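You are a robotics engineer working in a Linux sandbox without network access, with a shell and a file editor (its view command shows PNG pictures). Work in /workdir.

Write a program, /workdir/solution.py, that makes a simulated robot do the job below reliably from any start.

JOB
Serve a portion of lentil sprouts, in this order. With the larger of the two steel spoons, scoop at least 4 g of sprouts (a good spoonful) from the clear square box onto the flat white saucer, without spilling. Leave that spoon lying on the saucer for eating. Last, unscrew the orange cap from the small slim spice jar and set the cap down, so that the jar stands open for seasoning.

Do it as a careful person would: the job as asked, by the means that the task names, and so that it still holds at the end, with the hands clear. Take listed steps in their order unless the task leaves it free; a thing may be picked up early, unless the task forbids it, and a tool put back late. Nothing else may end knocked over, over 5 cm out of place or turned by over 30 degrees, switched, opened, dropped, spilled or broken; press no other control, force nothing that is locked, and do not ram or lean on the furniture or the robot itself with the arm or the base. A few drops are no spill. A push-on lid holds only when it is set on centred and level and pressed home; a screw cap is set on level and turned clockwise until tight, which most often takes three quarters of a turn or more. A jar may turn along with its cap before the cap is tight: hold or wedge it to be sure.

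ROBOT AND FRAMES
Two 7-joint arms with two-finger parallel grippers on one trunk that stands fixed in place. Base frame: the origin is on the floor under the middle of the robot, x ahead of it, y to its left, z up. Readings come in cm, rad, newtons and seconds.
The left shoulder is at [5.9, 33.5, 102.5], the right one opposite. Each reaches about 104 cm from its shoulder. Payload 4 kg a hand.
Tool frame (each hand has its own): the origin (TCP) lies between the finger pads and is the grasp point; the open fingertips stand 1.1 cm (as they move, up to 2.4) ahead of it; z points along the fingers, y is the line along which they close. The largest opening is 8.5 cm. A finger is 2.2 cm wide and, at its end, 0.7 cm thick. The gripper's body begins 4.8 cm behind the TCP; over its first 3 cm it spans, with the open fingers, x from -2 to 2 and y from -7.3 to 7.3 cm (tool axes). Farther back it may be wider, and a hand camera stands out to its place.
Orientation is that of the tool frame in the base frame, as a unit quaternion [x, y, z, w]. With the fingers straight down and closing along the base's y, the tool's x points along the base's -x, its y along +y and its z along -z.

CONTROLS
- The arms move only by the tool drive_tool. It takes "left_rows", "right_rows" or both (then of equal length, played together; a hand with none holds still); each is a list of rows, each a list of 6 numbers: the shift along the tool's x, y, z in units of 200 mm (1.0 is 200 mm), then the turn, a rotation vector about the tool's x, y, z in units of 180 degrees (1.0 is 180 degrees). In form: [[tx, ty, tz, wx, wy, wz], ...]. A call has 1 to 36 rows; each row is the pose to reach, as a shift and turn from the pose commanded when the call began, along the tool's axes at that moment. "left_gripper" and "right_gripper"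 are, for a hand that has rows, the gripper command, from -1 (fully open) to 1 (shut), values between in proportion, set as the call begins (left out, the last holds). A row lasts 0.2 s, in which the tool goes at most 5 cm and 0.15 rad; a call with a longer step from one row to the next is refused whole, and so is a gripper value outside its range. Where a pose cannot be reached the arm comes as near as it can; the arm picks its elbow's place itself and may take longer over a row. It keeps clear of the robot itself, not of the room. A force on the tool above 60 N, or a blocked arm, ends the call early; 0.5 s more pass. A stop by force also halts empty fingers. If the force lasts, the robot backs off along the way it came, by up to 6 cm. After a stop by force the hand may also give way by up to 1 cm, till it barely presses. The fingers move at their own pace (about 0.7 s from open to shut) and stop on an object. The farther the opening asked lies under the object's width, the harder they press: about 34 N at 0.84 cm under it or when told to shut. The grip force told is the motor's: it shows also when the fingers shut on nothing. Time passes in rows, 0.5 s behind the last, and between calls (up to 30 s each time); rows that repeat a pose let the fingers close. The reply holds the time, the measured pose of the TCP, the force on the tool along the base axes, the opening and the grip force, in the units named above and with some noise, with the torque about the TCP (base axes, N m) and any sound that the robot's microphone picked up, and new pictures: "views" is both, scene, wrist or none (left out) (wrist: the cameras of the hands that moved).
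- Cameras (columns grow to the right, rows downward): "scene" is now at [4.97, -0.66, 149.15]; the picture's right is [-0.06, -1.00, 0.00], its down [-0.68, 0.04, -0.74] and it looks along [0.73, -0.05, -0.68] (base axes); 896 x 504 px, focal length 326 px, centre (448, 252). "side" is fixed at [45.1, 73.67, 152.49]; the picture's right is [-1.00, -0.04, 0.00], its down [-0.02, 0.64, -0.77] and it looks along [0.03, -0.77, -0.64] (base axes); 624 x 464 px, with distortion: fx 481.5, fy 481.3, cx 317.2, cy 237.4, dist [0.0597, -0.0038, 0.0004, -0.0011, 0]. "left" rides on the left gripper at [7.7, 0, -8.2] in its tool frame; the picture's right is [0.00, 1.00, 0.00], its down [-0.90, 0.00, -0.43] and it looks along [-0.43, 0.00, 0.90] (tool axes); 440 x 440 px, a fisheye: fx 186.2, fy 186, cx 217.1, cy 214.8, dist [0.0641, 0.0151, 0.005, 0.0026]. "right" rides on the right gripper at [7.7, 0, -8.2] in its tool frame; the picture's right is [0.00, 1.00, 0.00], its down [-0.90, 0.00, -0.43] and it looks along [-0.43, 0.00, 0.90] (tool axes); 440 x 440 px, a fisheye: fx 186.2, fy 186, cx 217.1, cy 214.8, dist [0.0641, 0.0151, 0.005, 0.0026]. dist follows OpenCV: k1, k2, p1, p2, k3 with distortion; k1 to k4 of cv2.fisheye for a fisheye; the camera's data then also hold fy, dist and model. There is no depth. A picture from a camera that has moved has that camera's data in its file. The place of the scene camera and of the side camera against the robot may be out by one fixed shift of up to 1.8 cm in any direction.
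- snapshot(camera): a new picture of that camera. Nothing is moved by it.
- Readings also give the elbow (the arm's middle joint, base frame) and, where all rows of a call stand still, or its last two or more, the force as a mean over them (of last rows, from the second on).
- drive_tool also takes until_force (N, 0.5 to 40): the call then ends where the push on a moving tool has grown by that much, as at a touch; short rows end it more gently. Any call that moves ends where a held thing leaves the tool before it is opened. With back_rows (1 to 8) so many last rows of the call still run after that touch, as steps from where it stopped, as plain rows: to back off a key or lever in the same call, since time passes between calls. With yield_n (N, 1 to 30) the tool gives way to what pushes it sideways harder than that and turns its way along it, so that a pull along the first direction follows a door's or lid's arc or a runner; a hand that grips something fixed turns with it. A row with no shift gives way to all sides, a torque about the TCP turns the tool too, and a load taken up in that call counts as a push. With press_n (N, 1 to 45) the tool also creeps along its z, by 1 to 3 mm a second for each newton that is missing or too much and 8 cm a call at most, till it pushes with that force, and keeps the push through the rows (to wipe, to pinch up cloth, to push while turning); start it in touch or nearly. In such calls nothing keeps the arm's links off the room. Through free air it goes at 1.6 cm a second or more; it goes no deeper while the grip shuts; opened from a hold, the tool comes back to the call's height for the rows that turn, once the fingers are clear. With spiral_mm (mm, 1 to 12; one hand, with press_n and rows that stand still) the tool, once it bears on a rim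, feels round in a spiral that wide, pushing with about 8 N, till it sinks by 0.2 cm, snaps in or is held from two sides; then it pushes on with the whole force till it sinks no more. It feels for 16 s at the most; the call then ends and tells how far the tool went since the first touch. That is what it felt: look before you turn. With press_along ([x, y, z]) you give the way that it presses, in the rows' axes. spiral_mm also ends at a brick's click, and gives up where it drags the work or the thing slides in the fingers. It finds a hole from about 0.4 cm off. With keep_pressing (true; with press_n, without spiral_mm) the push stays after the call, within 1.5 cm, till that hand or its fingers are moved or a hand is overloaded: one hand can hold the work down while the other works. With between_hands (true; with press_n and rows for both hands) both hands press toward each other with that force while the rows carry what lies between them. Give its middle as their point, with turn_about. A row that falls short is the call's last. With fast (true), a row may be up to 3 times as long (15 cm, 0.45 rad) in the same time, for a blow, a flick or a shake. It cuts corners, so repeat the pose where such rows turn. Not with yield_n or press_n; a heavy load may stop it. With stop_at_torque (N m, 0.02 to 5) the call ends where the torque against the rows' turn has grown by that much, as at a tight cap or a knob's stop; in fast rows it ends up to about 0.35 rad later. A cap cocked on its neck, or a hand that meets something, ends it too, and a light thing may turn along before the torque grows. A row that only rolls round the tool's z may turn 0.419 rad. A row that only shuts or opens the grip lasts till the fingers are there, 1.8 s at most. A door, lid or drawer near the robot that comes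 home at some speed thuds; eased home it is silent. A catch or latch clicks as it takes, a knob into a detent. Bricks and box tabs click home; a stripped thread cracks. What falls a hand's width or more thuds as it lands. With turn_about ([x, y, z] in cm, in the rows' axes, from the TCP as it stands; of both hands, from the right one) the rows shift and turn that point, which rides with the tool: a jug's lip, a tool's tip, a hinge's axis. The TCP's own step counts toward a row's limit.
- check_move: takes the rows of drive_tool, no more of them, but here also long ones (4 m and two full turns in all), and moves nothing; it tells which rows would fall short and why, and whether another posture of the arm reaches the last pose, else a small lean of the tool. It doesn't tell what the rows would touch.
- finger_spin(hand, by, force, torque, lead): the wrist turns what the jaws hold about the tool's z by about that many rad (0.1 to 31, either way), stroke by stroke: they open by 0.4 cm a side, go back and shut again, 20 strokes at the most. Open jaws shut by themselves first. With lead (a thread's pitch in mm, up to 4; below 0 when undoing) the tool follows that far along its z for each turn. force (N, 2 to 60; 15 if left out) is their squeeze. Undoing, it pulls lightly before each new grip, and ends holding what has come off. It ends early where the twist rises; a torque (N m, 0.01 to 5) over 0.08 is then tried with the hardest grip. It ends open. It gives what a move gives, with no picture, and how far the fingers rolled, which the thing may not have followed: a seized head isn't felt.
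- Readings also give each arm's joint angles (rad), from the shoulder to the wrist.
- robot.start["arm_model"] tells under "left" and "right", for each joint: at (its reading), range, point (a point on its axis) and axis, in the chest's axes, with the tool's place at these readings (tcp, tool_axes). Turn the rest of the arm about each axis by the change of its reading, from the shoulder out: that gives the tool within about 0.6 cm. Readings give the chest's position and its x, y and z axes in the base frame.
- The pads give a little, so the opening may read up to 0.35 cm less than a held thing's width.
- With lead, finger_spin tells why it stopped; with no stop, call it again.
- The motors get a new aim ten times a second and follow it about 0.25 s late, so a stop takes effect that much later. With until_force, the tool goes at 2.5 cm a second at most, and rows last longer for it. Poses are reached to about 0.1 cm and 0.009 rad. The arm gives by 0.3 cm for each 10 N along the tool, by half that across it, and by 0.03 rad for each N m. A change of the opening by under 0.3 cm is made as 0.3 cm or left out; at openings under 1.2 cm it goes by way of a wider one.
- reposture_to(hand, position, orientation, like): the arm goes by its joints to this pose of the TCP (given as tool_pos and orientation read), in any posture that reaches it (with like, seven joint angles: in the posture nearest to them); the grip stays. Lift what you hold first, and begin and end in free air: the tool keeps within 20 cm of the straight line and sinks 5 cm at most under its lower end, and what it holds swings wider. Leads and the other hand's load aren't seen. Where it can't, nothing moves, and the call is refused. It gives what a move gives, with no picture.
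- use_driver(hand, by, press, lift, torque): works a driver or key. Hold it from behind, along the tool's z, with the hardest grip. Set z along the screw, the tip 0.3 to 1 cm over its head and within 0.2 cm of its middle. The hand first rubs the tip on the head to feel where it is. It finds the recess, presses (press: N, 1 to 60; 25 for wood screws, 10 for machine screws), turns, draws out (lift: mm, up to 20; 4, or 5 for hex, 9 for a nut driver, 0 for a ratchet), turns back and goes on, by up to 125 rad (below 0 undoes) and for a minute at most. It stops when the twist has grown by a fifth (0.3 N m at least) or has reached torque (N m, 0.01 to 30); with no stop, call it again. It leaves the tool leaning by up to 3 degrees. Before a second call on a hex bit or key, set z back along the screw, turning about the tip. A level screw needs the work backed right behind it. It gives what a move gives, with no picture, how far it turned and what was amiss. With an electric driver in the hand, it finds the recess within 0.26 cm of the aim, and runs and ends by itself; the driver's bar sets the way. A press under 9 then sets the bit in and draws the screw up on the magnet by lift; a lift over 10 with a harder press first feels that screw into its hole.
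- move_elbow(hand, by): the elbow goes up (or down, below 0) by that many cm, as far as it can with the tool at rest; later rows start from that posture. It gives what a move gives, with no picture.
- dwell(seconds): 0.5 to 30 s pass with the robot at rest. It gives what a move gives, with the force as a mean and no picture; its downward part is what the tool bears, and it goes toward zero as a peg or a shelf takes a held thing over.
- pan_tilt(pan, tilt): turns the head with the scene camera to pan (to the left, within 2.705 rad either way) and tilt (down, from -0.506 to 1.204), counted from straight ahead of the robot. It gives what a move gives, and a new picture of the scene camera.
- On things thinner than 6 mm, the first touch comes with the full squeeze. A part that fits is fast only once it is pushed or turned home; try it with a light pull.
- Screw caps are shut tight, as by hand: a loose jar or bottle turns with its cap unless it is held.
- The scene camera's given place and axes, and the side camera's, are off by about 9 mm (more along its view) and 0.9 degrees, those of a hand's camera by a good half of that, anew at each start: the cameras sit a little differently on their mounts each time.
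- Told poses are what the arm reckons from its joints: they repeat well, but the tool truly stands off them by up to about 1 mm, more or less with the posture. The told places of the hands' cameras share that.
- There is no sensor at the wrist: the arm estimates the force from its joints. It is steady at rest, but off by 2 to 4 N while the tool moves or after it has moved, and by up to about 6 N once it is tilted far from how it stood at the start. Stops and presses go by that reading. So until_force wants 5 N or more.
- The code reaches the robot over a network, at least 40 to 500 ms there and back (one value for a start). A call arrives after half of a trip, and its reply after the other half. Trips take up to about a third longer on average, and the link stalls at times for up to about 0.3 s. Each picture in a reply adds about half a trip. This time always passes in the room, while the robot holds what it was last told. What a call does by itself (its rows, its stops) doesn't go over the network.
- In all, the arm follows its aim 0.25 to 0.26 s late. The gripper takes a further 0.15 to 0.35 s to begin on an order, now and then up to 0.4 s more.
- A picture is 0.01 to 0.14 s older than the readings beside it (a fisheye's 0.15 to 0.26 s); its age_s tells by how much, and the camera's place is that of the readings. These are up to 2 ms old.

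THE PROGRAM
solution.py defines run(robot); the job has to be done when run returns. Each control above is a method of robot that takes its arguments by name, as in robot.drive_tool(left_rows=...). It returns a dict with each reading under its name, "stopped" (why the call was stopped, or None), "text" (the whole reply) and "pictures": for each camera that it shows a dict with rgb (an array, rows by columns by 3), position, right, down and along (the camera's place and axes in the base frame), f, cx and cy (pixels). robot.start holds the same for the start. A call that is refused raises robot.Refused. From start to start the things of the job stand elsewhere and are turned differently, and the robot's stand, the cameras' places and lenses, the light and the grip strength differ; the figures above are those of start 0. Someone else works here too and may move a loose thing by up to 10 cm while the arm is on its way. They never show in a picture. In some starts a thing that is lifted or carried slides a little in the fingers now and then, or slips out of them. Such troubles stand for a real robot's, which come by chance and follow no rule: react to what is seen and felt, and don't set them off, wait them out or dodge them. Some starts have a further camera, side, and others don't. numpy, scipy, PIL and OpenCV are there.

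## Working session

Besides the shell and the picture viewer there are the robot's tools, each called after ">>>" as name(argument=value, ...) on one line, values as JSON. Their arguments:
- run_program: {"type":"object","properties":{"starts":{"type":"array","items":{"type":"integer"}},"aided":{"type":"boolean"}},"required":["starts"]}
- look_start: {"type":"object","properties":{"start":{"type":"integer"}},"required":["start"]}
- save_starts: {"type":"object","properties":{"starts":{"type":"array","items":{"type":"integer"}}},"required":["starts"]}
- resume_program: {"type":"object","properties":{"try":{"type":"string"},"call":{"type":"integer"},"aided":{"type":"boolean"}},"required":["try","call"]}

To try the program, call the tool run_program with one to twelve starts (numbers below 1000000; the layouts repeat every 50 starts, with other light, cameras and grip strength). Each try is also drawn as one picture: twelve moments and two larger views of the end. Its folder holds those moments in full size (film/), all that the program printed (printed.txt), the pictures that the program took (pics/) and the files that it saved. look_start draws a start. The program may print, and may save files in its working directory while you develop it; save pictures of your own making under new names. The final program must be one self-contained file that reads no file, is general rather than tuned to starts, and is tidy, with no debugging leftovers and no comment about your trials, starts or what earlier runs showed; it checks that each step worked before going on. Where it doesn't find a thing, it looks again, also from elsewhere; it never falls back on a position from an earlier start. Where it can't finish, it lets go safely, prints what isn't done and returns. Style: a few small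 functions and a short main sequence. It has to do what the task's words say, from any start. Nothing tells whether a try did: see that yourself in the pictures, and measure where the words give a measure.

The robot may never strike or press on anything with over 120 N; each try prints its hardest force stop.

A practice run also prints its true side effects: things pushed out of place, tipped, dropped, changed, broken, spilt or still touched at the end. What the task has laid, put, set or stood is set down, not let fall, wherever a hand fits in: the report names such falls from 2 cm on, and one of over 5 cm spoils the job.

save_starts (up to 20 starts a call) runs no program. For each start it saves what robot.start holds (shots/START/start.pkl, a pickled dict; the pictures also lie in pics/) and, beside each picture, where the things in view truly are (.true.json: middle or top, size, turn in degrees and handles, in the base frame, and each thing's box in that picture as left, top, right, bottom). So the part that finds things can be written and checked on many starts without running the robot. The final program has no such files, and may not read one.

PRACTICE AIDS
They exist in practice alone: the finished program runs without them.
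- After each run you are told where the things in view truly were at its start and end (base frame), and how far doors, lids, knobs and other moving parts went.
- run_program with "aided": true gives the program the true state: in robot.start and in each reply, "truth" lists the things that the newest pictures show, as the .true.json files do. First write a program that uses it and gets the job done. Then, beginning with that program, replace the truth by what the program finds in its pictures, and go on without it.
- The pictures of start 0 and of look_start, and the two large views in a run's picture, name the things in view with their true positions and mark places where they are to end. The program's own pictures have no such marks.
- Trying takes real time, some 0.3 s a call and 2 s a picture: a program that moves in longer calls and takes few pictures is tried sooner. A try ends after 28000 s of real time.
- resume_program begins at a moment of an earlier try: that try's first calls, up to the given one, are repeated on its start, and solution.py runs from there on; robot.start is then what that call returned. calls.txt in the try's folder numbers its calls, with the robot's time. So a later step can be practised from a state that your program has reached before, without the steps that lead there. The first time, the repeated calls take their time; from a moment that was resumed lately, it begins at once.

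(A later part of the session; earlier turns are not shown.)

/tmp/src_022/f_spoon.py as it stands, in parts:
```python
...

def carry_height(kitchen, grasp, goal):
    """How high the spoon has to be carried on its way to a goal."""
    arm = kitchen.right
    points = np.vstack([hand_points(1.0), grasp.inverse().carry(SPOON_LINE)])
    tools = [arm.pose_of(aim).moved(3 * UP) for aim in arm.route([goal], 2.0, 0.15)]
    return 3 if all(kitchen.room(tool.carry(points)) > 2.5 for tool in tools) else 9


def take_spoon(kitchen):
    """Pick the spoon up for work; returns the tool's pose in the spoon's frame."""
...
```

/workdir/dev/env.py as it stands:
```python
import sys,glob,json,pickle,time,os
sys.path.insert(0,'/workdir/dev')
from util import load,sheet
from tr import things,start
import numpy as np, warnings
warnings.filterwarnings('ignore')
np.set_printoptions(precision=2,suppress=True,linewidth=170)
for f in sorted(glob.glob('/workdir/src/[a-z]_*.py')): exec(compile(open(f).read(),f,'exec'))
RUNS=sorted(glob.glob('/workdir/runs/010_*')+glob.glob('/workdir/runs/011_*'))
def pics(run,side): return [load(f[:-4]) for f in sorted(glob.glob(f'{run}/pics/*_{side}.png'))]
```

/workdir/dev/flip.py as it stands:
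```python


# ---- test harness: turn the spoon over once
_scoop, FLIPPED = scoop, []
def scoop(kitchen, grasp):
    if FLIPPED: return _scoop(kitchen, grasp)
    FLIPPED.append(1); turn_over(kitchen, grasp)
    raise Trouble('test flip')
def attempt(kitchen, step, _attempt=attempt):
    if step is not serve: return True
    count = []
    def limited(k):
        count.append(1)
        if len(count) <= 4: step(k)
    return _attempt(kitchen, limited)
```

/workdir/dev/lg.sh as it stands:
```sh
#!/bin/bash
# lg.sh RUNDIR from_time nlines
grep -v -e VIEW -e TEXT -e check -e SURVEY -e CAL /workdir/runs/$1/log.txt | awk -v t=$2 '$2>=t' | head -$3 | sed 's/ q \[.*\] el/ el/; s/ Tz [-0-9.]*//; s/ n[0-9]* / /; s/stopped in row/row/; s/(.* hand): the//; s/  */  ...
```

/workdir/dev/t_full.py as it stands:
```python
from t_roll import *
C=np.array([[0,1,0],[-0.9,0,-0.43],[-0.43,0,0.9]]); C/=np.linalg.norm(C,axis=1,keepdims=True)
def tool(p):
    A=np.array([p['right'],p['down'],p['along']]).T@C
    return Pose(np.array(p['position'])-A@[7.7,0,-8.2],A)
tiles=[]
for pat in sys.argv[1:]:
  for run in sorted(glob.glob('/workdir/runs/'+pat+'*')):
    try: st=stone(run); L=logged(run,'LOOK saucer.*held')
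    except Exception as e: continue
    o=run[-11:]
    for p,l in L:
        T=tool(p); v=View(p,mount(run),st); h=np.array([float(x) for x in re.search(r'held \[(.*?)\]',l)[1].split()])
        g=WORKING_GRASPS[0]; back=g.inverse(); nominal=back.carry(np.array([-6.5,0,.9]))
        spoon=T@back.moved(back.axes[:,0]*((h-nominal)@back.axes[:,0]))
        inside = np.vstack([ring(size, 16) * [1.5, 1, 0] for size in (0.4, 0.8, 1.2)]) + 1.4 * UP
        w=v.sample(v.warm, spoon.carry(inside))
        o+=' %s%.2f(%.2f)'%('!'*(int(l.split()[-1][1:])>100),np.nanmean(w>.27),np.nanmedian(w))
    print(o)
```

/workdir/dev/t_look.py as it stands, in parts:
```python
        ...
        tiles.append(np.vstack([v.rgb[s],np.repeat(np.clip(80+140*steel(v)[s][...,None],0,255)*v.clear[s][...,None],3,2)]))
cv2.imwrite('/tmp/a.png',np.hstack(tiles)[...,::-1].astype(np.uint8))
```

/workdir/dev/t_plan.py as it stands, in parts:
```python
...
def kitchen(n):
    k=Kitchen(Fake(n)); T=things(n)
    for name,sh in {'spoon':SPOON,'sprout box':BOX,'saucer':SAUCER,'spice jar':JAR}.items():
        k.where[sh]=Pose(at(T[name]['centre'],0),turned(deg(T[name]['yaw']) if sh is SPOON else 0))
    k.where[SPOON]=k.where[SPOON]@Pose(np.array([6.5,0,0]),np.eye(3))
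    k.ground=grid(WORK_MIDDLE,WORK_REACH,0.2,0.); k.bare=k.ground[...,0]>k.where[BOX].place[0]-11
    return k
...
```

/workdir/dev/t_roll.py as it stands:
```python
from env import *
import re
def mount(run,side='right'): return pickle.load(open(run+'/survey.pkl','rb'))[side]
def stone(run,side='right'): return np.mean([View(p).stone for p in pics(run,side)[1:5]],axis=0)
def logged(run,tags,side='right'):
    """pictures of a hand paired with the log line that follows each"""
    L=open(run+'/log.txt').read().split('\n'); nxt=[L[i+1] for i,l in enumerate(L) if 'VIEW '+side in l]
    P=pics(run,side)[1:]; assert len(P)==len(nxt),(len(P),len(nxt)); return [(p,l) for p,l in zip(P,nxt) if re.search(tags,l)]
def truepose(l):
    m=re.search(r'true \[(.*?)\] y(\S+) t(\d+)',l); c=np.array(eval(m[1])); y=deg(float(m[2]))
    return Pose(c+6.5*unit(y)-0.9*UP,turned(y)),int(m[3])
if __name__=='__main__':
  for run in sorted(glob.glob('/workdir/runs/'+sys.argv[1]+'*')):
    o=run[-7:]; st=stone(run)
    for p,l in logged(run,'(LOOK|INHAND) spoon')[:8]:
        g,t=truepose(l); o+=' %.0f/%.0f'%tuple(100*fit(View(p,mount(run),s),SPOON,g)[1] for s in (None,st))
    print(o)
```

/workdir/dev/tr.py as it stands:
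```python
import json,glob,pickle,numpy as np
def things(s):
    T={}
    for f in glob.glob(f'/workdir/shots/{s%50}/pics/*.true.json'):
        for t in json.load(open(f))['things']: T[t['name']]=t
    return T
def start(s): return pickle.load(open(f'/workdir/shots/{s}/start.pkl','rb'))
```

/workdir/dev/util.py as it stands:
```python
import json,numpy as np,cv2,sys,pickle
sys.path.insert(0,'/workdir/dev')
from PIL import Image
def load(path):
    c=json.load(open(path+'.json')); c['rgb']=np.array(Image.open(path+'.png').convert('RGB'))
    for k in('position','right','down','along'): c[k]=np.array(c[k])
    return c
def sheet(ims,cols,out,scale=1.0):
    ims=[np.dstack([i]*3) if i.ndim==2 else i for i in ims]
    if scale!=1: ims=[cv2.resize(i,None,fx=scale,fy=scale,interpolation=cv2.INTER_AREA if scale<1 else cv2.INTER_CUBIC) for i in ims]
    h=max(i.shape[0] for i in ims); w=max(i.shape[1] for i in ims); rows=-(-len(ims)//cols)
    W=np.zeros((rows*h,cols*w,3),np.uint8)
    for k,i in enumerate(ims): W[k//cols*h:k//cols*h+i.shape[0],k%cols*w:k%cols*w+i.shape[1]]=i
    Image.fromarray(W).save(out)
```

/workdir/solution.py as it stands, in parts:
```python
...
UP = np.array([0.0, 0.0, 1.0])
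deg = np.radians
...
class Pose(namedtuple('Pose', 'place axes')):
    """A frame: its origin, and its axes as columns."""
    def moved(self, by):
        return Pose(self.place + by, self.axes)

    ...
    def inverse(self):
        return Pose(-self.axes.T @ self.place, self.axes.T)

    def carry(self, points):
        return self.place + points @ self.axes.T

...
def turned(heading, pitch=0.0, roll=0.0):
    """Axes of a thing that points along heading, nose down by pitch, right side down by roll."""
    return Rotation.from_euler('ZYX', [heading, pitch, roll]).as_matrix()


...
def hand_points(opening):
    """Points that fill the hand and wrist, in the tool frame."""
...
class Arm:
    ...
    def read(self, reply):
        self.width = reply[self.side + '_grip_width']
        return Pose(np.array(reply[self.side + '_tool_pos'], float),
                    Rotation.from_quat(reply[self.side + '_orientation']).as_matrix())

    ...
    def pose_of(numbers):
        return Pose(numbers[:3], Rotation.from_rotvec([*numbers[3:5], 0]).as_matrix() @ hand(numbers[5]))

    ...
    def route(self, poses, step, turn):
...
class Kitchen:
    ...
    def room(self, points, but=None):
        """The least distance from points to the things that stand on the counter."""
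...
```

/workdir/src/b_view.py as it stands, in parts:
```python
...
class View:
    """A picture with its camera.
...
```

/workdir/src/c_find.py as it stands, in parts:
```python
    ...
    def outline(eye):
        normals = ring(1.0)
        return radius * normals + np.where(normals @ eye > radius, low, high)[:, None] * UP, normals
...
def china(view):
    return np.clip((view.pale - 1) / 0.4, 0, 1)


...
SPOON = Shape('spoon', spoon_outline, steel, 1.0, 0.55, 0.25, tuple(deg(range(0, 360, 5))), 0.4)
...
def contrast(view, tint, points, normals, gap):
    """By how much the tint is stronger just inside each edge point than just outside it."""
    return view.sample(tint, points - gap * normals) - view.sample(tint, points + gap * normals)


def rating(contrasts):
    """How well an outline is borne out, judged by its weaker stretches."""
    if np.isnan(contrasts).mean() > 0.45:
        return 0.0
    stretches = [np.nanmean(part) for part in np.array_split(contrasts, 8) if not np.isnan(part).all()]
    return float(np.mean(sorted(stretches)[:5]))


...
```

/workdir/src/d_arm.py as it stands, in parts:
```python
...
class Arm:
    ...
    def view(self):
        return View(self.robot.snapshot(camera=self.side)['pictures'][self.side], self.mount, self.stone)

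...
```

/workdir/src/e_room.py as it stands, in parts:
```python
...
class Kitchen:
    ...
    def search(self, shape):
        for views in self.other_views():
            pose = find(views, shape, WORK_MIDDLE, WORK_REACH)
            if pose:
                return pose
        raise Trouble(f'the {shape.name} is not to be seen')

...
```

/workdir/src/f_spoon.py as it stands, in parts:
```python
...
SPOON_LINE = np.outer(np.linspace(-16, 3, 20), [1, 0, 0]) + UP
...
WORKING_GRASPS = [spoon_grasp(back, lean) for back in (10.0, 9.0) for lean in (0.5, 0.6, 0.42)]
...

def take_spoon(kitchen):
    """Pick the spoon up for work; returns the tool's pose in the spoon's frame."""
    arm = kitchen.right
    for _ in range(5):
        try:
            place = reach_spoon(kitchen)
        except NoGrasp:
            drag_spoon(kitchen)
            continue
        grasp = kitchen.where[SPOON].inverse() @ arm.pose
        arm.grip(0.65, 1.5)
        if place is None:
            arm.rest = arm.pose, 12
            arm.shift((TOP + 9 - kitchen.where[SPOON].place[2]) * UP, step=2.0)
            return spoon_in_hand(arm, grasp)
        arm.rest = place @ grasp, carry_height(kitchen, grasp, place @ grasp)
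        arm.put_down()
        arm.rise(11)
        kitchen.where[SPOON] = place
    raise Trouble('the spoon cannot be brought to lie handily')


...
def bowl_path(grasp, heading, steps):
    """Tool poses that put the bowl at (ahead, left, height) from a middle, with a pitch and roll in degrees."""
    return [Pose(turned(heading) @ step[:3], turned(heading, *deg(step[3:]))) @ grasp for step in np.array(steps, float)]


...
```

```bash
cd /workdir; python3 - <<'EOF'
p='src/f_spoon.py'; s=open(p).read()
def sub(a,b):
    global s
    assert s.count(a)==1,a
    s=s.replace(a,b)
sub('''def take_spoon(kitchen):''','''def carry_height(kitchen, grasp, goal):
    """How high the spoon has to be carried on its way to a goal."""
    arm = kitchen.right
    points = np.vstack([hand_points(1.0), grasp.inverse().carry(SPOON_LINE)])
    tools = [arm.pose_of(aim).moved(3 * UP) for aim in arm.route([goal], 2.0, 0.15)]
    return 3 if all(kitchen.room(tool.carry(points)) > 2.5 for tool in tools) else 9


def take_spoon(kitchen):''')
sub('''    return [Pose(turned(heading) @ step[:3], turned(heading, *deg(step[3:]))) @ grasp for step in np.array(steps, float)]''',
'''    return [Pose(turned(heading) @ step[:3], turned(heading, *deg(step[3:]))) @ grasp for step in np.array(steps)]''')
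open(p,'w').write(s)
EOF
sed -i "s/^        if t is not top and t.get_type.*$//" dev/lint.py; python3 dev/lint.py; cd dev; python3 t_mock.py 3 13;  cd ..; dev/build.sh dev && cat dev/flip.py >> solution.py
```

```text
undefined set()
unused {'spoon_press', 'spoon_grasp'}
unused methods []
long []
3 0 144 219 104 [ 30.   50.  114.   -0.    0.   -0.9] [ 75.79  -8.09 110.     1.13  -0.55   1.12]
13 0 131 193 91 [ 30.   50.  114.   -0.    0.   -0.9] [ 62.36  10.02 110.     1.25  -0.09   1.5 ]
1224 solution.py
```

>>> run_program(starts=[50,52,56,68], aided=true)

```text
start 50: the program ran to its end; ended at 268 s after 220 calls; force stops 0; side effects: something was spilt; picture: runs/025_start50/film.png
truly, at the start (base frame, cm): spoon middle [51.6, -15.6, 90.9], turned -35.0 degrees; sprout box middle [56.0, 3.1, 93.3], turned -90.0 degrees; saucer middle [51.6, 31.1, 90.9], turned 74.0 degrees; spice jar middle [74.3, -0.3, 95.0], turned -140.0 degrees; lid middle [74.3, -0.3, 99.4], turned -140.0 degrees
truly, at the end (base frame, cm): spoon middle [45.2, 29.6, 91.7], turned 30.0 degrees; sprout box middle [56.0, 3.1, 93.3], turned -90.0 degrees; saucer middle [51.6, 31.4, 90.9], turned 81.0 degrees; spice jar middle [74.3, -0.3, 95.0], turned -140.0 degrees; tumbler middle [75.0, 45.1, 94.6], turned -90.0 degrees; lid middle [74.3, -0.3, 99.4], turned -140.0 degrees; teaspoon middle [73.0, 55.1, 90.7], turned 10.0 degrees; top counter drawer middle [62.7, 58.0, 77.8], slid to 0.0 (shut 0.0, open 47.5)
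truly, parts that move: top counter drawer slides from 0 (shut) to 475 (open) mm: 0 at the start, 0 to 0 on the way, 0 at the end; mill head turns from 0 (shut) to 360 (open) degrees: 0 at the start, 0 to 0 on the way, 0 at the end; kitchen scale tare button slides from 0 (shut) to 2 (open) mm: -0 at the start, -0 to -0 on the way, -0 at the end
Trouble: the spoon cannot be worked at the sprout box

start 52: the program ran to its end; ended at 573 s after 242 calls; force stops 0; side effects: spoon tipped; picture: runs/025_start52/film.png
truly, at the start (base frame, cm): spoon middle [42.6, -33.3, 90.9], turned -77.0 degrees; sprout box middle [49.1, -6.4, 93.3], turned -32.0 degrees; saucer middle [48.0, 17.0, 90.9], turned -90.0 degrees; spice jar middle [73.9, 19.1, 95.0], turned -93.0 degrees; lid middle [73.9, 19.1, 99.4], turned -93.0 degrees; tumbler middle [67.0, 40.0, 94.6], turned -90.0 degrees; kitchen scale tare button middle [63.9, -48.7, 91.9], slid to -0.0 (shut 0.0, open 0.2); bottle cap middle [83.4, 19.3, 108.6], turned -70.0 degrees; oil bottle middle [83.4, 19.3, 99.6], turned -70.0 degrees; kitchen scale middle [72.5, -43.2, 90.9], turned -90.0 degrees
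truly, at the end (base frame, cm): spoon middle [42.2, -6.8, 95.9], turned 1.0 degrees; sprout box middle [49.1, -6.4, 93.3], turned -32.0 degrees; saucer middle [48.0, 17.0, 90.9], turned -90.0 degrees; spice jar middle [73.9, 19.1, 95.0], turned -93.0 degrees; kitchen scale tare button middle [63.9, -48.7, 91.9], slid to -0.0 (shut 0.0, open 0.2); tumbler middle [67.0, 40.0, 94.6], turned -90.0 degrees; teaspoon middle [65.0, 50.0, 90.7], turned 10.0 degrees
truly, parts that move: kitchen scale tare button slides from 0 (shut) to 2 (open) mm: -0 at the start, -0 to -0 on the way, -0 at the end; mill head turns from 0 (shut) to 360 (open) degrees: 0 at the start, 0 to 0 on the way, 0 at the end; top counter drawer slides from 0 (shut) to 475 (open) mm: 0 at the start, 0 to 0 on the way, 0 at the end; right bowl cupboard door turns from 0 (shut) to 108 (open) degrees: 0 at the start, 0 to 0 on the way, 0 at the end
Trouble: test flip
Trouble: the spoon is not to be seen
Trouble: the hand finds no way to the spoon
Trouble: the right hand has shut to 0.27 cm

start 56: the program ran to its end; ended at 429 s after 217 calls; force stops 0; side effects: none; picture: runs/025_start56/film.png
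truly, at the start (base frame, cm): spoon middle [55.8, -20.7, 90.9], turned 171.0 degrees; sprout box middle [50.3, 3.6, 93.3], turned -164.0 degrees; saucer middle [45.1, 29.7, 90.9], turned -92.0 degrees; spice jar middle [58.6, 37.3, 95.0], turned 79.0 degrees; lid middle [58.6, 37.3, 99.4], turned 79.0 degrees
truly, at the end (base frame, cm): spoon middle [52.3, -0.8, 95.2], turned 117.0 degrees; sprout box middle [50.3, 3.6, 93.3], turned -164.0 degrees; saucer middle [45.1, 29.7, 90.9], turned -92.0 degrees; spice jar middle [58.6, 37.3, 95.0], turned 79.0 degrees; lid middle [58.6, 37.3, 99.4], turned 79.0 degrees; kitchen scale tare button middle [58.9, -43.7, 91.9], slid to -0.0 (shut 0.0, open 0.2); tumbler middle [65.0, 48.1, 94.6], turned -90.0 degrees; cereal bowl middle [66.0, -58.0, 93.4], turned -90.0 degrees; top counter drawer middle [52.7, 53.0, 77.8], slid to 0.0 (shut 0.0, open 47.5); teaspoon middle [63.0, 58.1, 90.7], turned 10.0 degrees; sponge middle [60.0, -74.5, 91.6]
truly, parts that move: top counter drawer slides from 0 (shut) to 475 (open) mm: 0 at the start, 0 to 0 on the way, 0 at the end; kitchen scale tare button slides from 0 (shut) to 2 (open) mm: -0 at the start, -0 to -0 on the way, -0 at the end; mill head turns from 0 (shut) to 360 (open) degrees: 0 at the start, 0 to 0 on the way, 0 at the end; kettle switch turns from 0 (shut) to 14 (open) degrees: 0 at the start, 0 to 0 on the way, 0 at the end; dial turns from 0 (shut) to 355 (open) degrees: 0 at the start, 0 to 0 on the way, 0 at the end
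Trouble: test flip
Trouble: the spoon was upside down, and has to be taken up again
Trouble: the hand finds no way to the spoon
Trouble: the hand finds no way to the spoon

start 68: the program ran to its end; ended at 289 s after 145 calls; force stops 0; side effects: none; picture: runs/025_start68/film.png
truly, at the start (base frame, cm): spoon middle [56.0, -32.3, 90.9], turned -55.0 degrees; sprout box middle [56.0, -2.1, 93.3], turned -90.0 degrees; saucer middle [57.3, 17.6, 90.9], turned 83.0 degrees; spice jar middle [83.3, 19.5, 95.0], turned 94.0 degrees; tumbler middle [75.0, 39.9, 94.6], turned -90.0 degrees
truly, at the end (base frame, cm): spoon middle [51.9, 18.2, 91.8], turned 15.0 degrees; sprout box middle [55.6, 1.8, 93.3], turned -84.0 degrees; saucer middle [57.3, 17.6, 90.9], turned 83.0 degrees; spice jar middle [83.3, 19.5, 95.0], turned 94.0 degrees; lid middle [83.3, 19.5, 99.4], turned 94.0 degrees; tumbler middle [75.0, 39.9, 94.6], turned -90.0 degrees; bottle cap middle [88.4, 29.3, 108.6], turned -70.0 degrees; oil bottle middle [88.4, 29.3, 99.6], turned -70.0 degrees; teaspoon middle [73.0, 49.9, 90.7], turned 10.0 degrees
truly, parts that move: mill head turns from 0 (shut) to 360 (open) degrees: 0 at the start, 0 to 0 on the way, 0 at the end; top counter drawer slides from 0 (shut) to 475 (open) mm: 0 at the start, 0 to 0 on the way, 0 at the end; kitchen scale tare button slides from 0 (shut) to 2 (open) mm: -0 at the start, -0 to -0 on the way, -0 at the end; right bowl cupboard door turns from 0 (shut) to 108 (open) degrees: 0 at the start, 0 to 0 on the way, 0 at the end; left bowl cupboard door turns from 0 (shut) to 108 (open) degrees: 0 at the start, 0 to 0 on the way, 0 at the end
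Trouble: the right hand has lost what it held
```

```bash
cd /workdir; for s in 50 52 56 68; do echo == $s; grep -E "TROUBLE|PLAN|FULL|SURVEY spoon|MOVED|INHAND|GRAMS|SEARCH" runs/025_start$s/log.txt | cut -c1-150 | head -40; done
```

```text
== 50
 27  44.6 SURVEY spoon true [51.6, -15.6, 90.9] y-35.0 t0 err [-0.15  0.1   0.  ] 0deg
 27  44.6 PLAN spoon [-10.97   0.     2.63] [ 0.48 -0.   -0.88] None
 39  77.8 INHAND spoon true [51.6, -15.6, 99.9] y-35.0 t4 err [-0.13 -0.15  0.  ] 1deg r0.89 shift [ 0.17 -0.05  0.  ]
 39  77.8 TROUBLE the spoon cannot be worked at the sprout box
 78 138.4 INHAND spoon true [51.7, -15.5, 90.9] y-35.0 t0 err [ 2.21 11.47  3.43] r0.13 shift [-0.02  0.44  0.02]
 78 138.4 SURVEY spoon true [51.7, -15.5, 90.9] y-35.0 t0 err [-0.19  0.13  0.  ] -0deg
 78 138.4 PLAN spoon [-10.97   0.     2.63] [ 0.48 -0.   -0.88] None
 90 173.1 INHAND spoon true [51.6, -15.4, 99.9] y-36.0 t2 err [-0.1   0.01  0.  ] 0deg r0.70 shift [-0.1  -0.05  0.  ]
 90 173.1 PLAN sprout box 37 lean -13
105 194.0 FULL True 3
105 194.0 PLAN saucer 26 lean 33
110 199.4 INHAND spoon true [45.2, 28.2, 94.4] y26.0 t7 err [-0.22 -0.22  0.81] -0deg r0.43 shift [-0.47 -0.22 -0.04]
114 213.5 GRAMS steel area 8.8 16.2 [44.4, 32.7, 96.4] 24.0
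115 214.7 PLAN sprout box 36 lean -13
130 236.4 FULL True 3
130 236.4 PLAN saucer 24 lean 33
135 241.7 INHAND spoon true [44.1, 27.7, 94.2] y24.0 t5 err [0.4  0.09 0.97] 1deg r0.44 shift [-0.96 -0.38 -0.07]
139 255.8 GRAMS steel area 25.8 14.5 [44.6, 33.0, 96.6] 24.0
140 257.0 PLAN saucer 24 lean 24
147 264.6 MOVED saucer [51.6, 31.0, 91.1] [51.5, 31.4, 91.1] 80.0
151 267.6 GRAMS steel area 14.4 14.4 [45.2, 29.6, 91.7] 30.0
== 52
 27  54.2 SURVEY spoon true [42.6, -33.3, 90.9] y-77.0 t0 err [0.01 0.12 0.  ] -0deg
 27  54.2 PLAN spoon [-10.97   0.     2.63] [ 0.48 -0.   -0.88] None
 32  83.7 PLAN spoon [-10.97   0.     2.63] [ 0.48 -0.   -0.88] None
 44 102.6 INHAND spoon true [43.9, -43.2, 99.8] y-78.0 t0 err [0.03 0.1  0.1 ] 1deg r0.57 shift [ 0.04 -0.08  0.  ]
 44 102.6 PLAN sprout box 13 lean -13
 49 131.5 TROUBLE test flip
 83 193.6 INHAND spoon true [41.9, -6.1, 95.9] y4.0 t148 err [-0.03 -4.55  0.12] r0.05 shift [-0.34 -1.21  0.98]
 83 193.6 SURVEY spoon true [41.9, -6.1, 95.9] y4.0 t148 err [ -6.83 -16.76  -5.  ] -97deg
 83 193.6 PLAN spoon [-10.97   0.     2.63] [ 0.48 -0.   -0.88] None
121 307.3 TROUBLE the spoon is not to be seen
154 371.3 INHAND spoon true [41.9, -6.2, 95.9] y4.0 t148 err [-0.01 -4.27  0.5 ] r0.06 shift [-0.28 -1.07  1.09]
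154 371.3 SURVEY spoon true [41.9, -6.2, 95.9] y4.0 t148 err [-6.92 12.99 -5.  ] -96deg
154 371.3 PLAN spoon [-10.79   0.     2.63] [ 0.41 -0.   -0.91] None
193 483.4 SEARCH spoon true [41.9, -6.2, 95.9] y4.0 t148 err [39.57 63.88 -5.  ] -157deg
193 483.4 TROUBLE the hand finds no way to take the spoon
193 483.4 TROUBLE the hand finds no way to the spoon
226 547.2 INHAND spoon true [41.9, -6.2, 95.9] y4.0 t148 err [-1.48 -0.51  1.05] r0.19 shift [ 0.91 -0.6   1.09]
226 547.2 SURVEY spoon true [41.9, -6.2, 95.9] y4.0 t148 err [-1.48 -0.51  1.05] 7deg
229 560.1 TROUBLE the right hand has shut to 0.27 cm
== 56
 27  45.4 SURVEY spoon true [55.8, -20.7, 90.9] y171.0 t0 err [-0.14  0.01  0.  ] 0deg
 27  45.4 PLAN spoon [-8.94  0.    2.58] [ 0.25 -0.   -0.97] (array([ 62., -20.,  90.]), -11)
 44  98.9 PLAN spoon [-10.97   0.     2.63] [ 0.48 -0.   -0.88] None
 56 113.0 INHAND spoon true [55.9, -18.7, 99.9] y-13.0 t2 err [-0.07 -0.02  0.  ] -0deg r0.91 shift [-0.1  -0.03  0.  ]
 56 113.0 PLAN sprout box 125 lean -13
 62 143.7 TROUBLE test flip
 96 195.6 INHAND spoon true [53.5, -3.5, 96.9] y112.0 t151 err [ 0.36 -1.36  0.06] r0.26 shift [ 0.34 -0.59 -0.17]
 96 195.6 SURVEY spoon true [53.5, -3.5, 96.9] y112.0 t151 err [ 0.36 -1.36  0.06] -1deg
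101 210.0 INHAND spoon true [53.3, -3.5, 102.7] y110.0 t151 err [ 0.75 -1.94  0.49] 4deg r-0.03 shift [-0.11 -0.71  0.32]
101 210.0 PLAN sprout box 40 lean -13
116 231.0 FULL False 171
116 231.0 PLAN sprout box 40 lean -13
131 250.2 FULL False 173
131 250.2 PLAN sprout box 125 lean -13
137 279.9 TROUBLE the spoon was upside down, and has to be taken up again
171 331.8 INHAND spoon true [52.3, -0.8, 95.2] y117.0 t34 err [ 0.83 -1.43  0.38] r0.18 shift [-0.18  0.68  0.14]
171 331.8 SURVEY spoon true [52.3, -0.8, 95.2] y117.0 t34 err [30.41 27.78 -4.3 ] 109deg
171 331.8 TROUBLE the hand finds no way to take the spoon
171 331.8 TROUBLE the hand finds no way to the spoon
204 401.0 INHAND spoon true [52.3, -0.8, 95.2] y117.0 t34 err [ 0.76 -1.45  0.42] r0.17 shift [-0.31  0.64  0.1 ]
204 401.0 SURVEY spoon true [52.3, -0.8, 95.2] y117.0 t34 err [30.26 27.64 -4.3 ] 109deg
204 401.0 TROUBLE the hand finds no way to take the spoon
204 401.0 TROUBLE the hand finds no way to the spoon
== 68
 27  52.2 SURVEY spoon true [56.0, -32.3, 90.9] y-55.0 t0 err [-0.16  0.22  0.  ] -0deg
 27  52.2 PLAN spoon [-10.97   0.     2.63] [ 0.48 -0.   -0.88] None
 33  80.7 PLAN spoon [-10.97   0.     2.63] [ 0.48 -0.   -0.88] None
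 45  99.4 INHAND spoon true [48.0, -33.0, 99.8] y-66.0 t1 err [-0.08  0.15  0.1 ] -1deg r0.71 shift [ 0.15 -0.02  0.  ]
 45  99.4 PLAN sprout box 103 lean -13
 46 109.9 MOVED sprout box [56.0, -2.1, 93.3] [55.6, 1.8, 93.3] -84.0
 46 109.9 TROUBLE the right hand has lost what it held
 84 183.7 INHAND spoon true [46.6, -33.4, 90.9] y-84.0 t14 err [-0.13 32.26  5.2 ] r0.12 shift [-0.53  0.79 -0.89]
 84 183.7 SURVEY spoon true [46.6, -33.4, 90.9] y-84.0 t14 err [-0.01  0.16  0.  ] 1deg
 84 183.7 PLAN spoon [-10.97   0.     2.63] [ 0.48 -0.   -0.88] None
 96 223.8 INHAND spoon true [46.3, -33.4, 99.8] y-84.0 t4 err [-0.13  0.21  0.1 ] 0deg r0.78 shift [-0.4   0.15  0.  ]
 96 223.8 PLAN sprout box 36 lean -13
111 250.6 FULL True 7
111 250.6 PLAN saucer 16 lean 33
116 256.6 INHAND spoon true [50.9, 16.2, 94.3] y17.0 t10 err [-0.43 -0.21  0.91] -1deg r0.46 shift [-0.62  0.28 -0.04]
120 272.1 GRAMS steel area 12.3 12.6 [51.3, 20.7, 96.5] 15.0
121 274.0 PLAN saucer 15 lean 24
132 288.1 GRAMS steel area 4.8 18.3 [51.9, 18.2, 91.8] 15.0
```

```bash
cd /workdir; dev/lg.sh 025_start50 194 70 170 | grep -v "^1[12][0-9] 2[123][0-9.]* go" ; cat runs/025_start50/printed.txt | head
```

```text
104 194.0 go r 6 [ 48.29 -2.24 100.99] w 1.04 F [-2. -0. -1.] el 144 
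105 194.0 FULL True 3
105 194.0 PLAN saucer 26 lean 33
106 197.9 go r 16 [ 41.4 26.2 101.02] w 1.04 F [-2. -2. -2.] el 136 
107 197.9 LOOK saucer off 0.3 true [51.6, 31.1, 90.9] y74.0 t0 err [-0.25 -0.06 0. ] r0.49 | held [2.4 0. 4.21] t3
108 199.4 go r 4 [41.32 26.37 96.64] w 1.04 F [-2. -2. -0.] el 135 
109 199.4 LOOK saucer off 0.3 true [51.6, 31.1, 90.9] y74.0 t0 err [-0.01 -0.12 0. ] r0.60 | held [2.4 0.01 4.22] t7
110 199.4 INHAND spoon true [45.2, 28.2, 94.4] y26.0 t7 err [-0.22 -0.22 0.81] -0deg r0.43 shift [-0.47 -0.22 -0.04]
111 203.8 go r 18 [43.21 26.33 99.07] w 1.0 F [-1. 0. 0.] el 134 
112 209.1 go r 24 [ 43.65 26.87 101.81] w 0.96 F [-0. -1. -0.] el 131 
114 213.5 GRAMS steel area 8.8 16.2 [44.4, 32.7, 96.4] 24.0
115 214.7 PLAN sprout box 36 lean -13
117 219.1 LOOK sprout box off 0.3 true [56.0, 3.1, 93.3] y-90.0 t0 err [-0.03 0.16 0. ] r0.98 | held [0.59 0.08 3.78] t30
119 221.0 LOOK sprout box off 0.2 true [56.0, 3.1, 93.3] y-90.0 t0 err [-0.09 -0.07 0. ] r0.73 | held [0.54 0.02 3.88] t61
121 222.2 LOOK sprout box off 0.6 true [56.0, 3.1, 93.3] y-90.0 t0 err [-0.67 -0.28 0. ] r0.96 | held [0.59 0.03 3.77] t61
130 236.4 FULL True 3
130 236.4 PLAN saucer 24 lean 33
131 240.3 go r 16 [ 41.88 26.67 101.08] w 0.88 F [-1. -2. -1.] el 136 
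132 240.3 LOOK saucer off 0.2 true [51.6, 31.1, 90.9] y74.0 t0 err [-0.21 -0.14 0. ] r0.58 | held [0.84 0. 3.47] t3
133 241.7 go r 4 [41.77 26.66 96.7 ] w 0.88 F [-0. -2. -1.] el 134 
134 241.7 LOOK saucer off 0.2 true [51.6, 31.1, 90.9] y74.0 t0 err [-0.12 -0.01 0. ] r0.73 | held [0.81 0.04 3.48] t5
135 241.7 INHAND spoon true [44.1, 27.7, 94.2] y24.0 t5 err [0.4 0.09 0.97] 1deg r0.44 shift [-0.96 -0.38 -0.07]
136 246.1 go r 18 [44.01 26.87 98.71] w 0.88 F [-2. 0. -0.] el 133 
137 251.4 go r 24 [ 44.37 27.43 101.27] w 0.88 F [-2. -1. 0.] el 131 
138 255.8 go r 19 [42.63 32.19 99.43] w 0.88 F [-1. -1. -1.] el 128 
139 255.8 GRAMS steel area 25.8 14.5 [44.6, 33.0, 96.6] 24.0
140 257.0 go r 3 [ 42.61 32.13 104.01] w 0.84 F [-1. -1. -2.] el 127 
140 257.0 PLAN saucer 24 lean 24
141 258.4 go r 4 [43.52 29.62 99.34] w 0.84 F [-2. -1. 1.] el 130 
142 258.4 LOOK saucer off 0.2 true [51.6, 31.1, 90.9] y74.0 t0 err [-0.31 -0.14 0. ] r0.66 | held [ 0.09 -0. 3.39] t19
143 259.7 go r 3 [43.36 29.44 97.43] w 0.84 F [-2. -0. 1.] el 130 
144 259.7 LOOK saucer off 0.2 true [51.6, 31.1, 90.9] y74.0 t0 err [-0.1 -0.18 0. ] r0.84 | held [0.1 0.05 3.28] t19
145 263.0 go r 13 [43.56 29.44 94.05] w 0.84 F [-1. -0. 3.] el 130 
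146 263.0 PRE [45.0, 30.0, 91.5] 23.0 3
147 264.6 MOVED saucer [51.6, 31.0, 91.1] [51.5, 31.4, 91.1] 80.0
147 264.6 go r 3 [43.61 29.45 94.04] w 2.2 F [-2. -1. 3.] el 130 
148 264.6 POST [45.1, 29.5, 91.5] 30.0 4
149 266.4 go r 6 [43.63 29.46 98.01] w 2.2 F [ 0. -1. -2.] el 130 
150 267.6 go r 3 [ 43.54 29.48 103.95] w 2.2 F [-1. -0. -1.] el 130 
151 267.6 GRAMS steel area 14.4 14.4 [45.2, 29.6, 91.7] 30.0
151 267.6 END {'spoon': ([45.2, 29.6, 91.7], 30.0, 5), 'sprout box': ([56.0, 3.1, 93.3], -90.0, 0), 'saucer': ([51.6, 31.4, 90.9], 81.0, 0), 'spice jar': ([74.3, -0.3, 95
Trouble: the spoon cannot be worked at the sprout box
```

View /workdir/runs/025_start50/film.png

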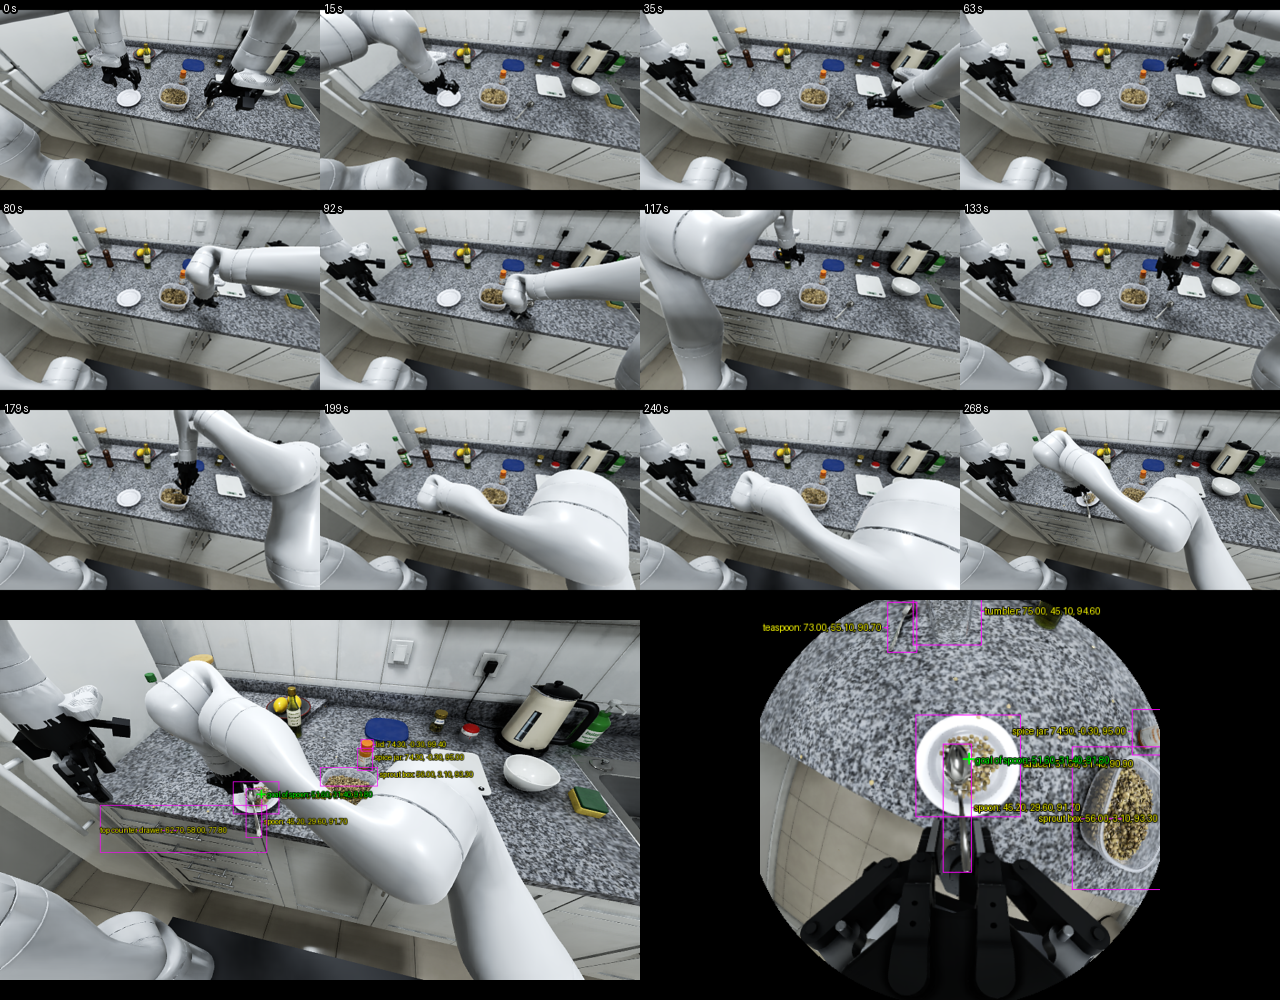

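```bash
cd /workdir/dev; cat > t_seq.py <<'EOF'
from t_roll import *
# t_seq.py RUN t0 t1 [cols] : the right hand's pictures in a time span
run='/workdir/runs/'+sys.argv[1]; tiles=[]; cols=int(sys.argv[4]) if len(sys.argv)>4 else 4
for p,l in logged(run,'.'):
    if float(sys.argv[2])<=float(l.split()[1])<=float(sys.argv[3]):
        im=np.ascontiguousarray(p['rgb'][0:340,40:400]).astype(np.uint8); cv2.putText(im,' '.join(l.split()[1:3]),(5,335),0,.5,(255,255,0),1); tiles.append(im)
tiles=tiles[:12]
while len(tiles)%cols: tiles.append(tiles[0]*0)
cv2.imwrite('/tmp/a.png',np.vstack([np.hstack(tiles[i:i+cols]) for i in range(0,len(tiles),cols)])[...,::-1])
EOF
python3 t_seq.py 025_start50 240.5 270
```

```text
(no output)
```

View /tmp/a.png

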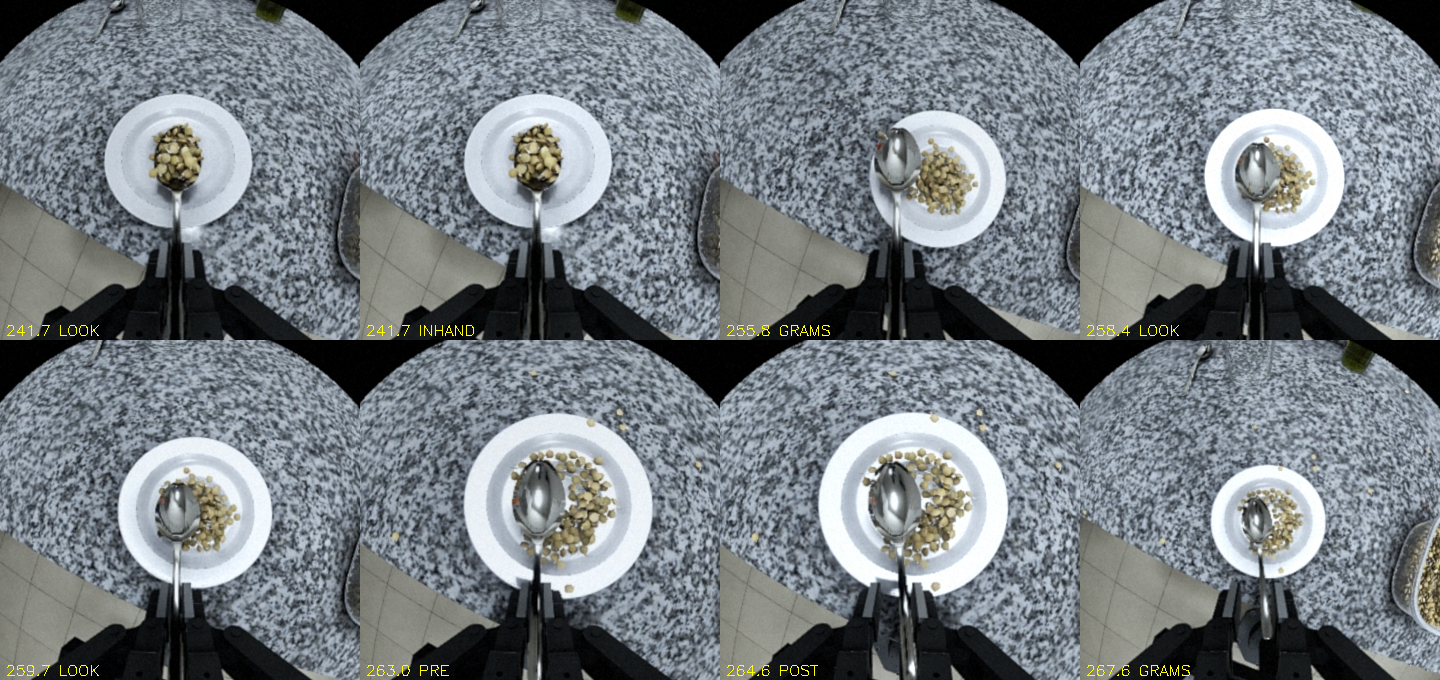

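```bash
cd /workdir/dev; cat > t_pitch.py <<'EOF'
from t_roll import *
from t_full_h import tool
import env
def fitp(view, shape, guess, freedom, pivot):
    tint, pose = shape.tint(view), guess
    points, normals = shape.outline(guess.inverse().carry(view.place))
    steps = np.array(list(itertools.product(*[np.linspace(-s, s, 5) if s else [0] for s in freedom])))
    for k in range(6):
        shifts, turns = steps[:, :3] / 2 ** k, Rotation.from_rotvec(steps[:, 3:] / 2 ** k).as_matrix()
        places, axes = pose.carry(shifts + pivot - turns @ pivot), pose.axes @ turns
        turning = axes.transpose(0, 2, 1)
        gap = max(shape.gap / 1.5 ** k, shape.fine_gap)
        best = np.nansum(contrast(view, tint, places[:, None] + points @ turning, normals @ turning, gap), 1).argmax()
        pose = Pose(places[best], axes[best])
    gap = (shape.gap + shape.fine_gap) / 2
    return pose, rating(contrast(view, tint, pose.carry(points), normals @ pose.axes.T, gap))
def on_china(v): return np.clip((1.35-v.pale)/.5,0,1)-np.clip((v.warm-.2)/.1,0,1)
def mixed(v): return np.clip(v.warm/.1,-.5,1)-1.7*np.clip((v.warm-.2)/.1,0,1)-china(v)
DATA=[]
for pat in sys.argv[1:]:
  for run in sorted(glob.glob('/workdir/runs/'+pat+'*')):
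    try: st=stone(run); L=logged(run,'LOOK saucer.*held')[-2:]
    except Exception as e: continue
    if L and int(L[0][1].split()[-1][1:])<90: DATA.append((run[-11:],[(View(p,mount(run),st),tool(p),l) for p,l in L]))
if __name__=='__main__':
  for name,D in DATA:
    o=name
    for v,T,l in D:
        h=np.array([float(x) for x in re.search(r'held \[(.*?)\]',l)[1].split()]); t=int(l.split()[-1][1:]); mid=T.carry(h)
        o+=' | t%2d x%.1f:'%(t,h[0])
        for tint in (on_china,mixed):
            s,r=fitp(v,SPOON._replace(tint=tint),T@WORKING_GRASPS[0].inverse(),[1.2,.3,0,0,.15,.03],np.array([-10,0,.8]))
            e=s.carry(np.array([-6.5,0,.9]))-mid
            o+=' p%3.0f dx%4.1f r%.2f'%(-np.degrees(np.arcsin(s.axes[2,0])),e@s.axes[:,0],r)
    print(o)
EOF
sed -n '1,6p' t_full.py > t_full_h.py; python3 t_pitch.py 020 022 024 025
```

```text
020_start10 | t12 x1.5: p 11 dx-0.3 r0.54 p 12 dx-0.3 r1.21 | t12 x1.5: p 13 dx-0.2 r0.59 p 12 dx-0.3 r1.24
020_start11 | t19 x2.3: p 21 dx 0.5 r0.07 p 20 dx 1.0 r0.34 | t19 x2.4: p 20 dx 0.3 r0.10 p 21 dx 0.4 r0.26
020_start12 | t 9 x2.0: p 14 dx-0.1 r0.45 p  5 dx-0.4 r0.93 | t 9 x2.1: p 10 dx-0.6 r0.48 p 11 dx-0.4 r0.89
020_start14 | t 9 x1.9: p 12 dx-0.2 r0.47 p  8 dx-0.3 r0.63 | t 9 x1.8: p 10 dx-0.5 r0.67 p  8 dx-0.1 r0.50
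020_start16 | t 9 x2.2: p 11 dx-0.4 r0.50 p  8 dx-0.3 r0.83 | t 9 x2.2: p 11 dx-0.3 r0.49 p  7 dx-0.2 r0.75
020_start17 | t13 x1.8: p 11 dx-0.5 r0.49 p 13 dx-0.4 r1.08 | t13 x1.8: p 14 dx-0.6 r0.48 p 12 dx-0.6 r0.97
020_start33 | t 9 x2.0: p  7 dx-0.3 r0.07 p  7 dx-0.2 r0.99 | t 9 x2.0: p  7 dx-0.4 r0.30 p  7 dx-0.2 r0.92
/020_start4 | t16 x1.1: p 15 dx-0.0 r0.37 p 17 dx 0.4 r0.71 | t16 x1.0: p 21 dx 1.1 r0.47 p 15 dx 0.0 r0.85
/020_start9 | t12 x1.4: p 12 dx-0.2 r0.44 p 17 dx 0.9 r0.94 | t12 x1.5: p 12 dx-0.2 r0.51 p 12 dx-0.1 r0.97
022_start14 | t11 x2.0: p  9 dx-0.4 r0.51 p 10 dx-0.2 r0.69 | t11 x2.0: p 11 dx-0.2 r0.52 p  9 dx-0.2 r0.69
022_start15 | t27 x0.9: p  2 dx 0.9 r0.07 p 25 dx 0.1 r0.75 | t27 x0.8: p 25 dx 0.1 r0.56 p 24 dx 0.7 r0.31
022_start17 | t22 x-0.2: p  1 dx 4.7 r-0.13 p  1 dx 4.7 r-0.07 | t22 x-0.1: p -4 dx 4.7 r0.04 p 25 dx 1.5 r0.12
022_start18 | t26 x0.1: p -4 dx 3.1 r0.23 p  7 dx 1.0 r0.15 | t26 x0.1: p  0 dx 4.2 r0.15 p  8 dx 1.3 r0.25
022_start19 | t 8 x2.0: p  7 dx 0.0 r0.29 p  7 dx 0.0 r1.31 | t 8 x2.1: p  9 dx 0.0 r0.60 p  8 dx 0.0 r1.40
022_start20 | t13 x1.3: p 13 dx-0.1 r0.45 p 13 dx-0.0 r1.08 | t13 x1.4: p 12 dx-0.3 r0.51 p 12 dx-0.3 r1.16
022_start21 | t 9 x2.1: p  7 dx-0.2 r0.28 p  8 dx-0.2 r0.92 | t 9 x2.1: p 12 dx 0.2 r0.56 p  9 dx-0.1 r0.97
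022_start22 | t14 x0.8: p 10 dx 2.0 r0.24 p 17 dx 0.1 r1.10 | t14 x0.8: p  4 dx 2.2 r0.15 p 20 dx 0.7 r0.96
022_start24 | t21 x0.6: p  1 dx 3.6 r-0.29 p 10 dx 1.1 r0.14 | t21 x0.6: p -5 dx 2.6 r0.08 p  8 dx 1.7 r0.33
022_start26 | t 8 x2.2: p  2 dx-0.4 r0.47 p  8 dx-0.1 r0.86 | t 8 x2.2: p  9 dx-0.3 r0.46 p  6 dx-0.3 r0.60
024_start34 | t 6 x3.1: p  7 dx-0.3 r0.43 p  4 dx-1.0 r0.93 | t 6 x3.2: p  3 dx-1.3 r0.61 p  3 dx-1.3 r1.30
024_start63 | t13 x2.1: p 11 dx-0.5 r0.21 p 14 dx 0.0 r0.58 | t13 x2.1: p 10 dx-0.5 r0.25 p 11 dx-0.2 r0.75
024_start77 | t12 x2.6: p  9 dx-0.8 r0.28 p  9 dx-0.7 r0.47 | t12 x2.6: p  8 dx-0.9 r0.63 p 10 dx-0.7 r0.99
024_start79 | t 7 x3.2: p  3 dx-0.5 r0.37 p  7 dx 0.1 r1.00 | t 7 x3.3: p  2 dx-1.0 r0.46 p  7 dx-0.0 r1.25
024_start81 | t22 x2.1: p 20 dx-0.7 r0.07 p 21 dx-0.5 r0.44 | t22 x2.1: p 17 dx-1.0 r-0.02 p 19 dx-0.7 r0.54
024_start82 | t 6 x3.3: p  3 dx-0.6 r0.50 p  4 dx-0.2 r1.21 | t 5 x3.3: p  3 dx-0.4 r0.52 p  3 dx-0.5 r1.38
024_start85 | t 6 x3.2: p  2 dx-0.9 r0.51 p  5 dx-0.1 r0.83 | t 6 x3.2: p  2 dx-0.6 r0.62 p  4 dx-0.3 r0.94
025_start50 | t19 x0.1: p -3 dx 3.9 r0.15 p 10 dx 1.3 r0.22 | t19 x0.1: p 16 dx 1.2 r0.11 p  2 dx 0.6 r0.06
025_start68 | t18 x2.0: p 16 dx-0.4 r0.57 p 16 dx-0.4 r1.15 | t18 x2.1: p 10 dx-1.5 r0.56 p 16 dx-0.4 r0.97
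```

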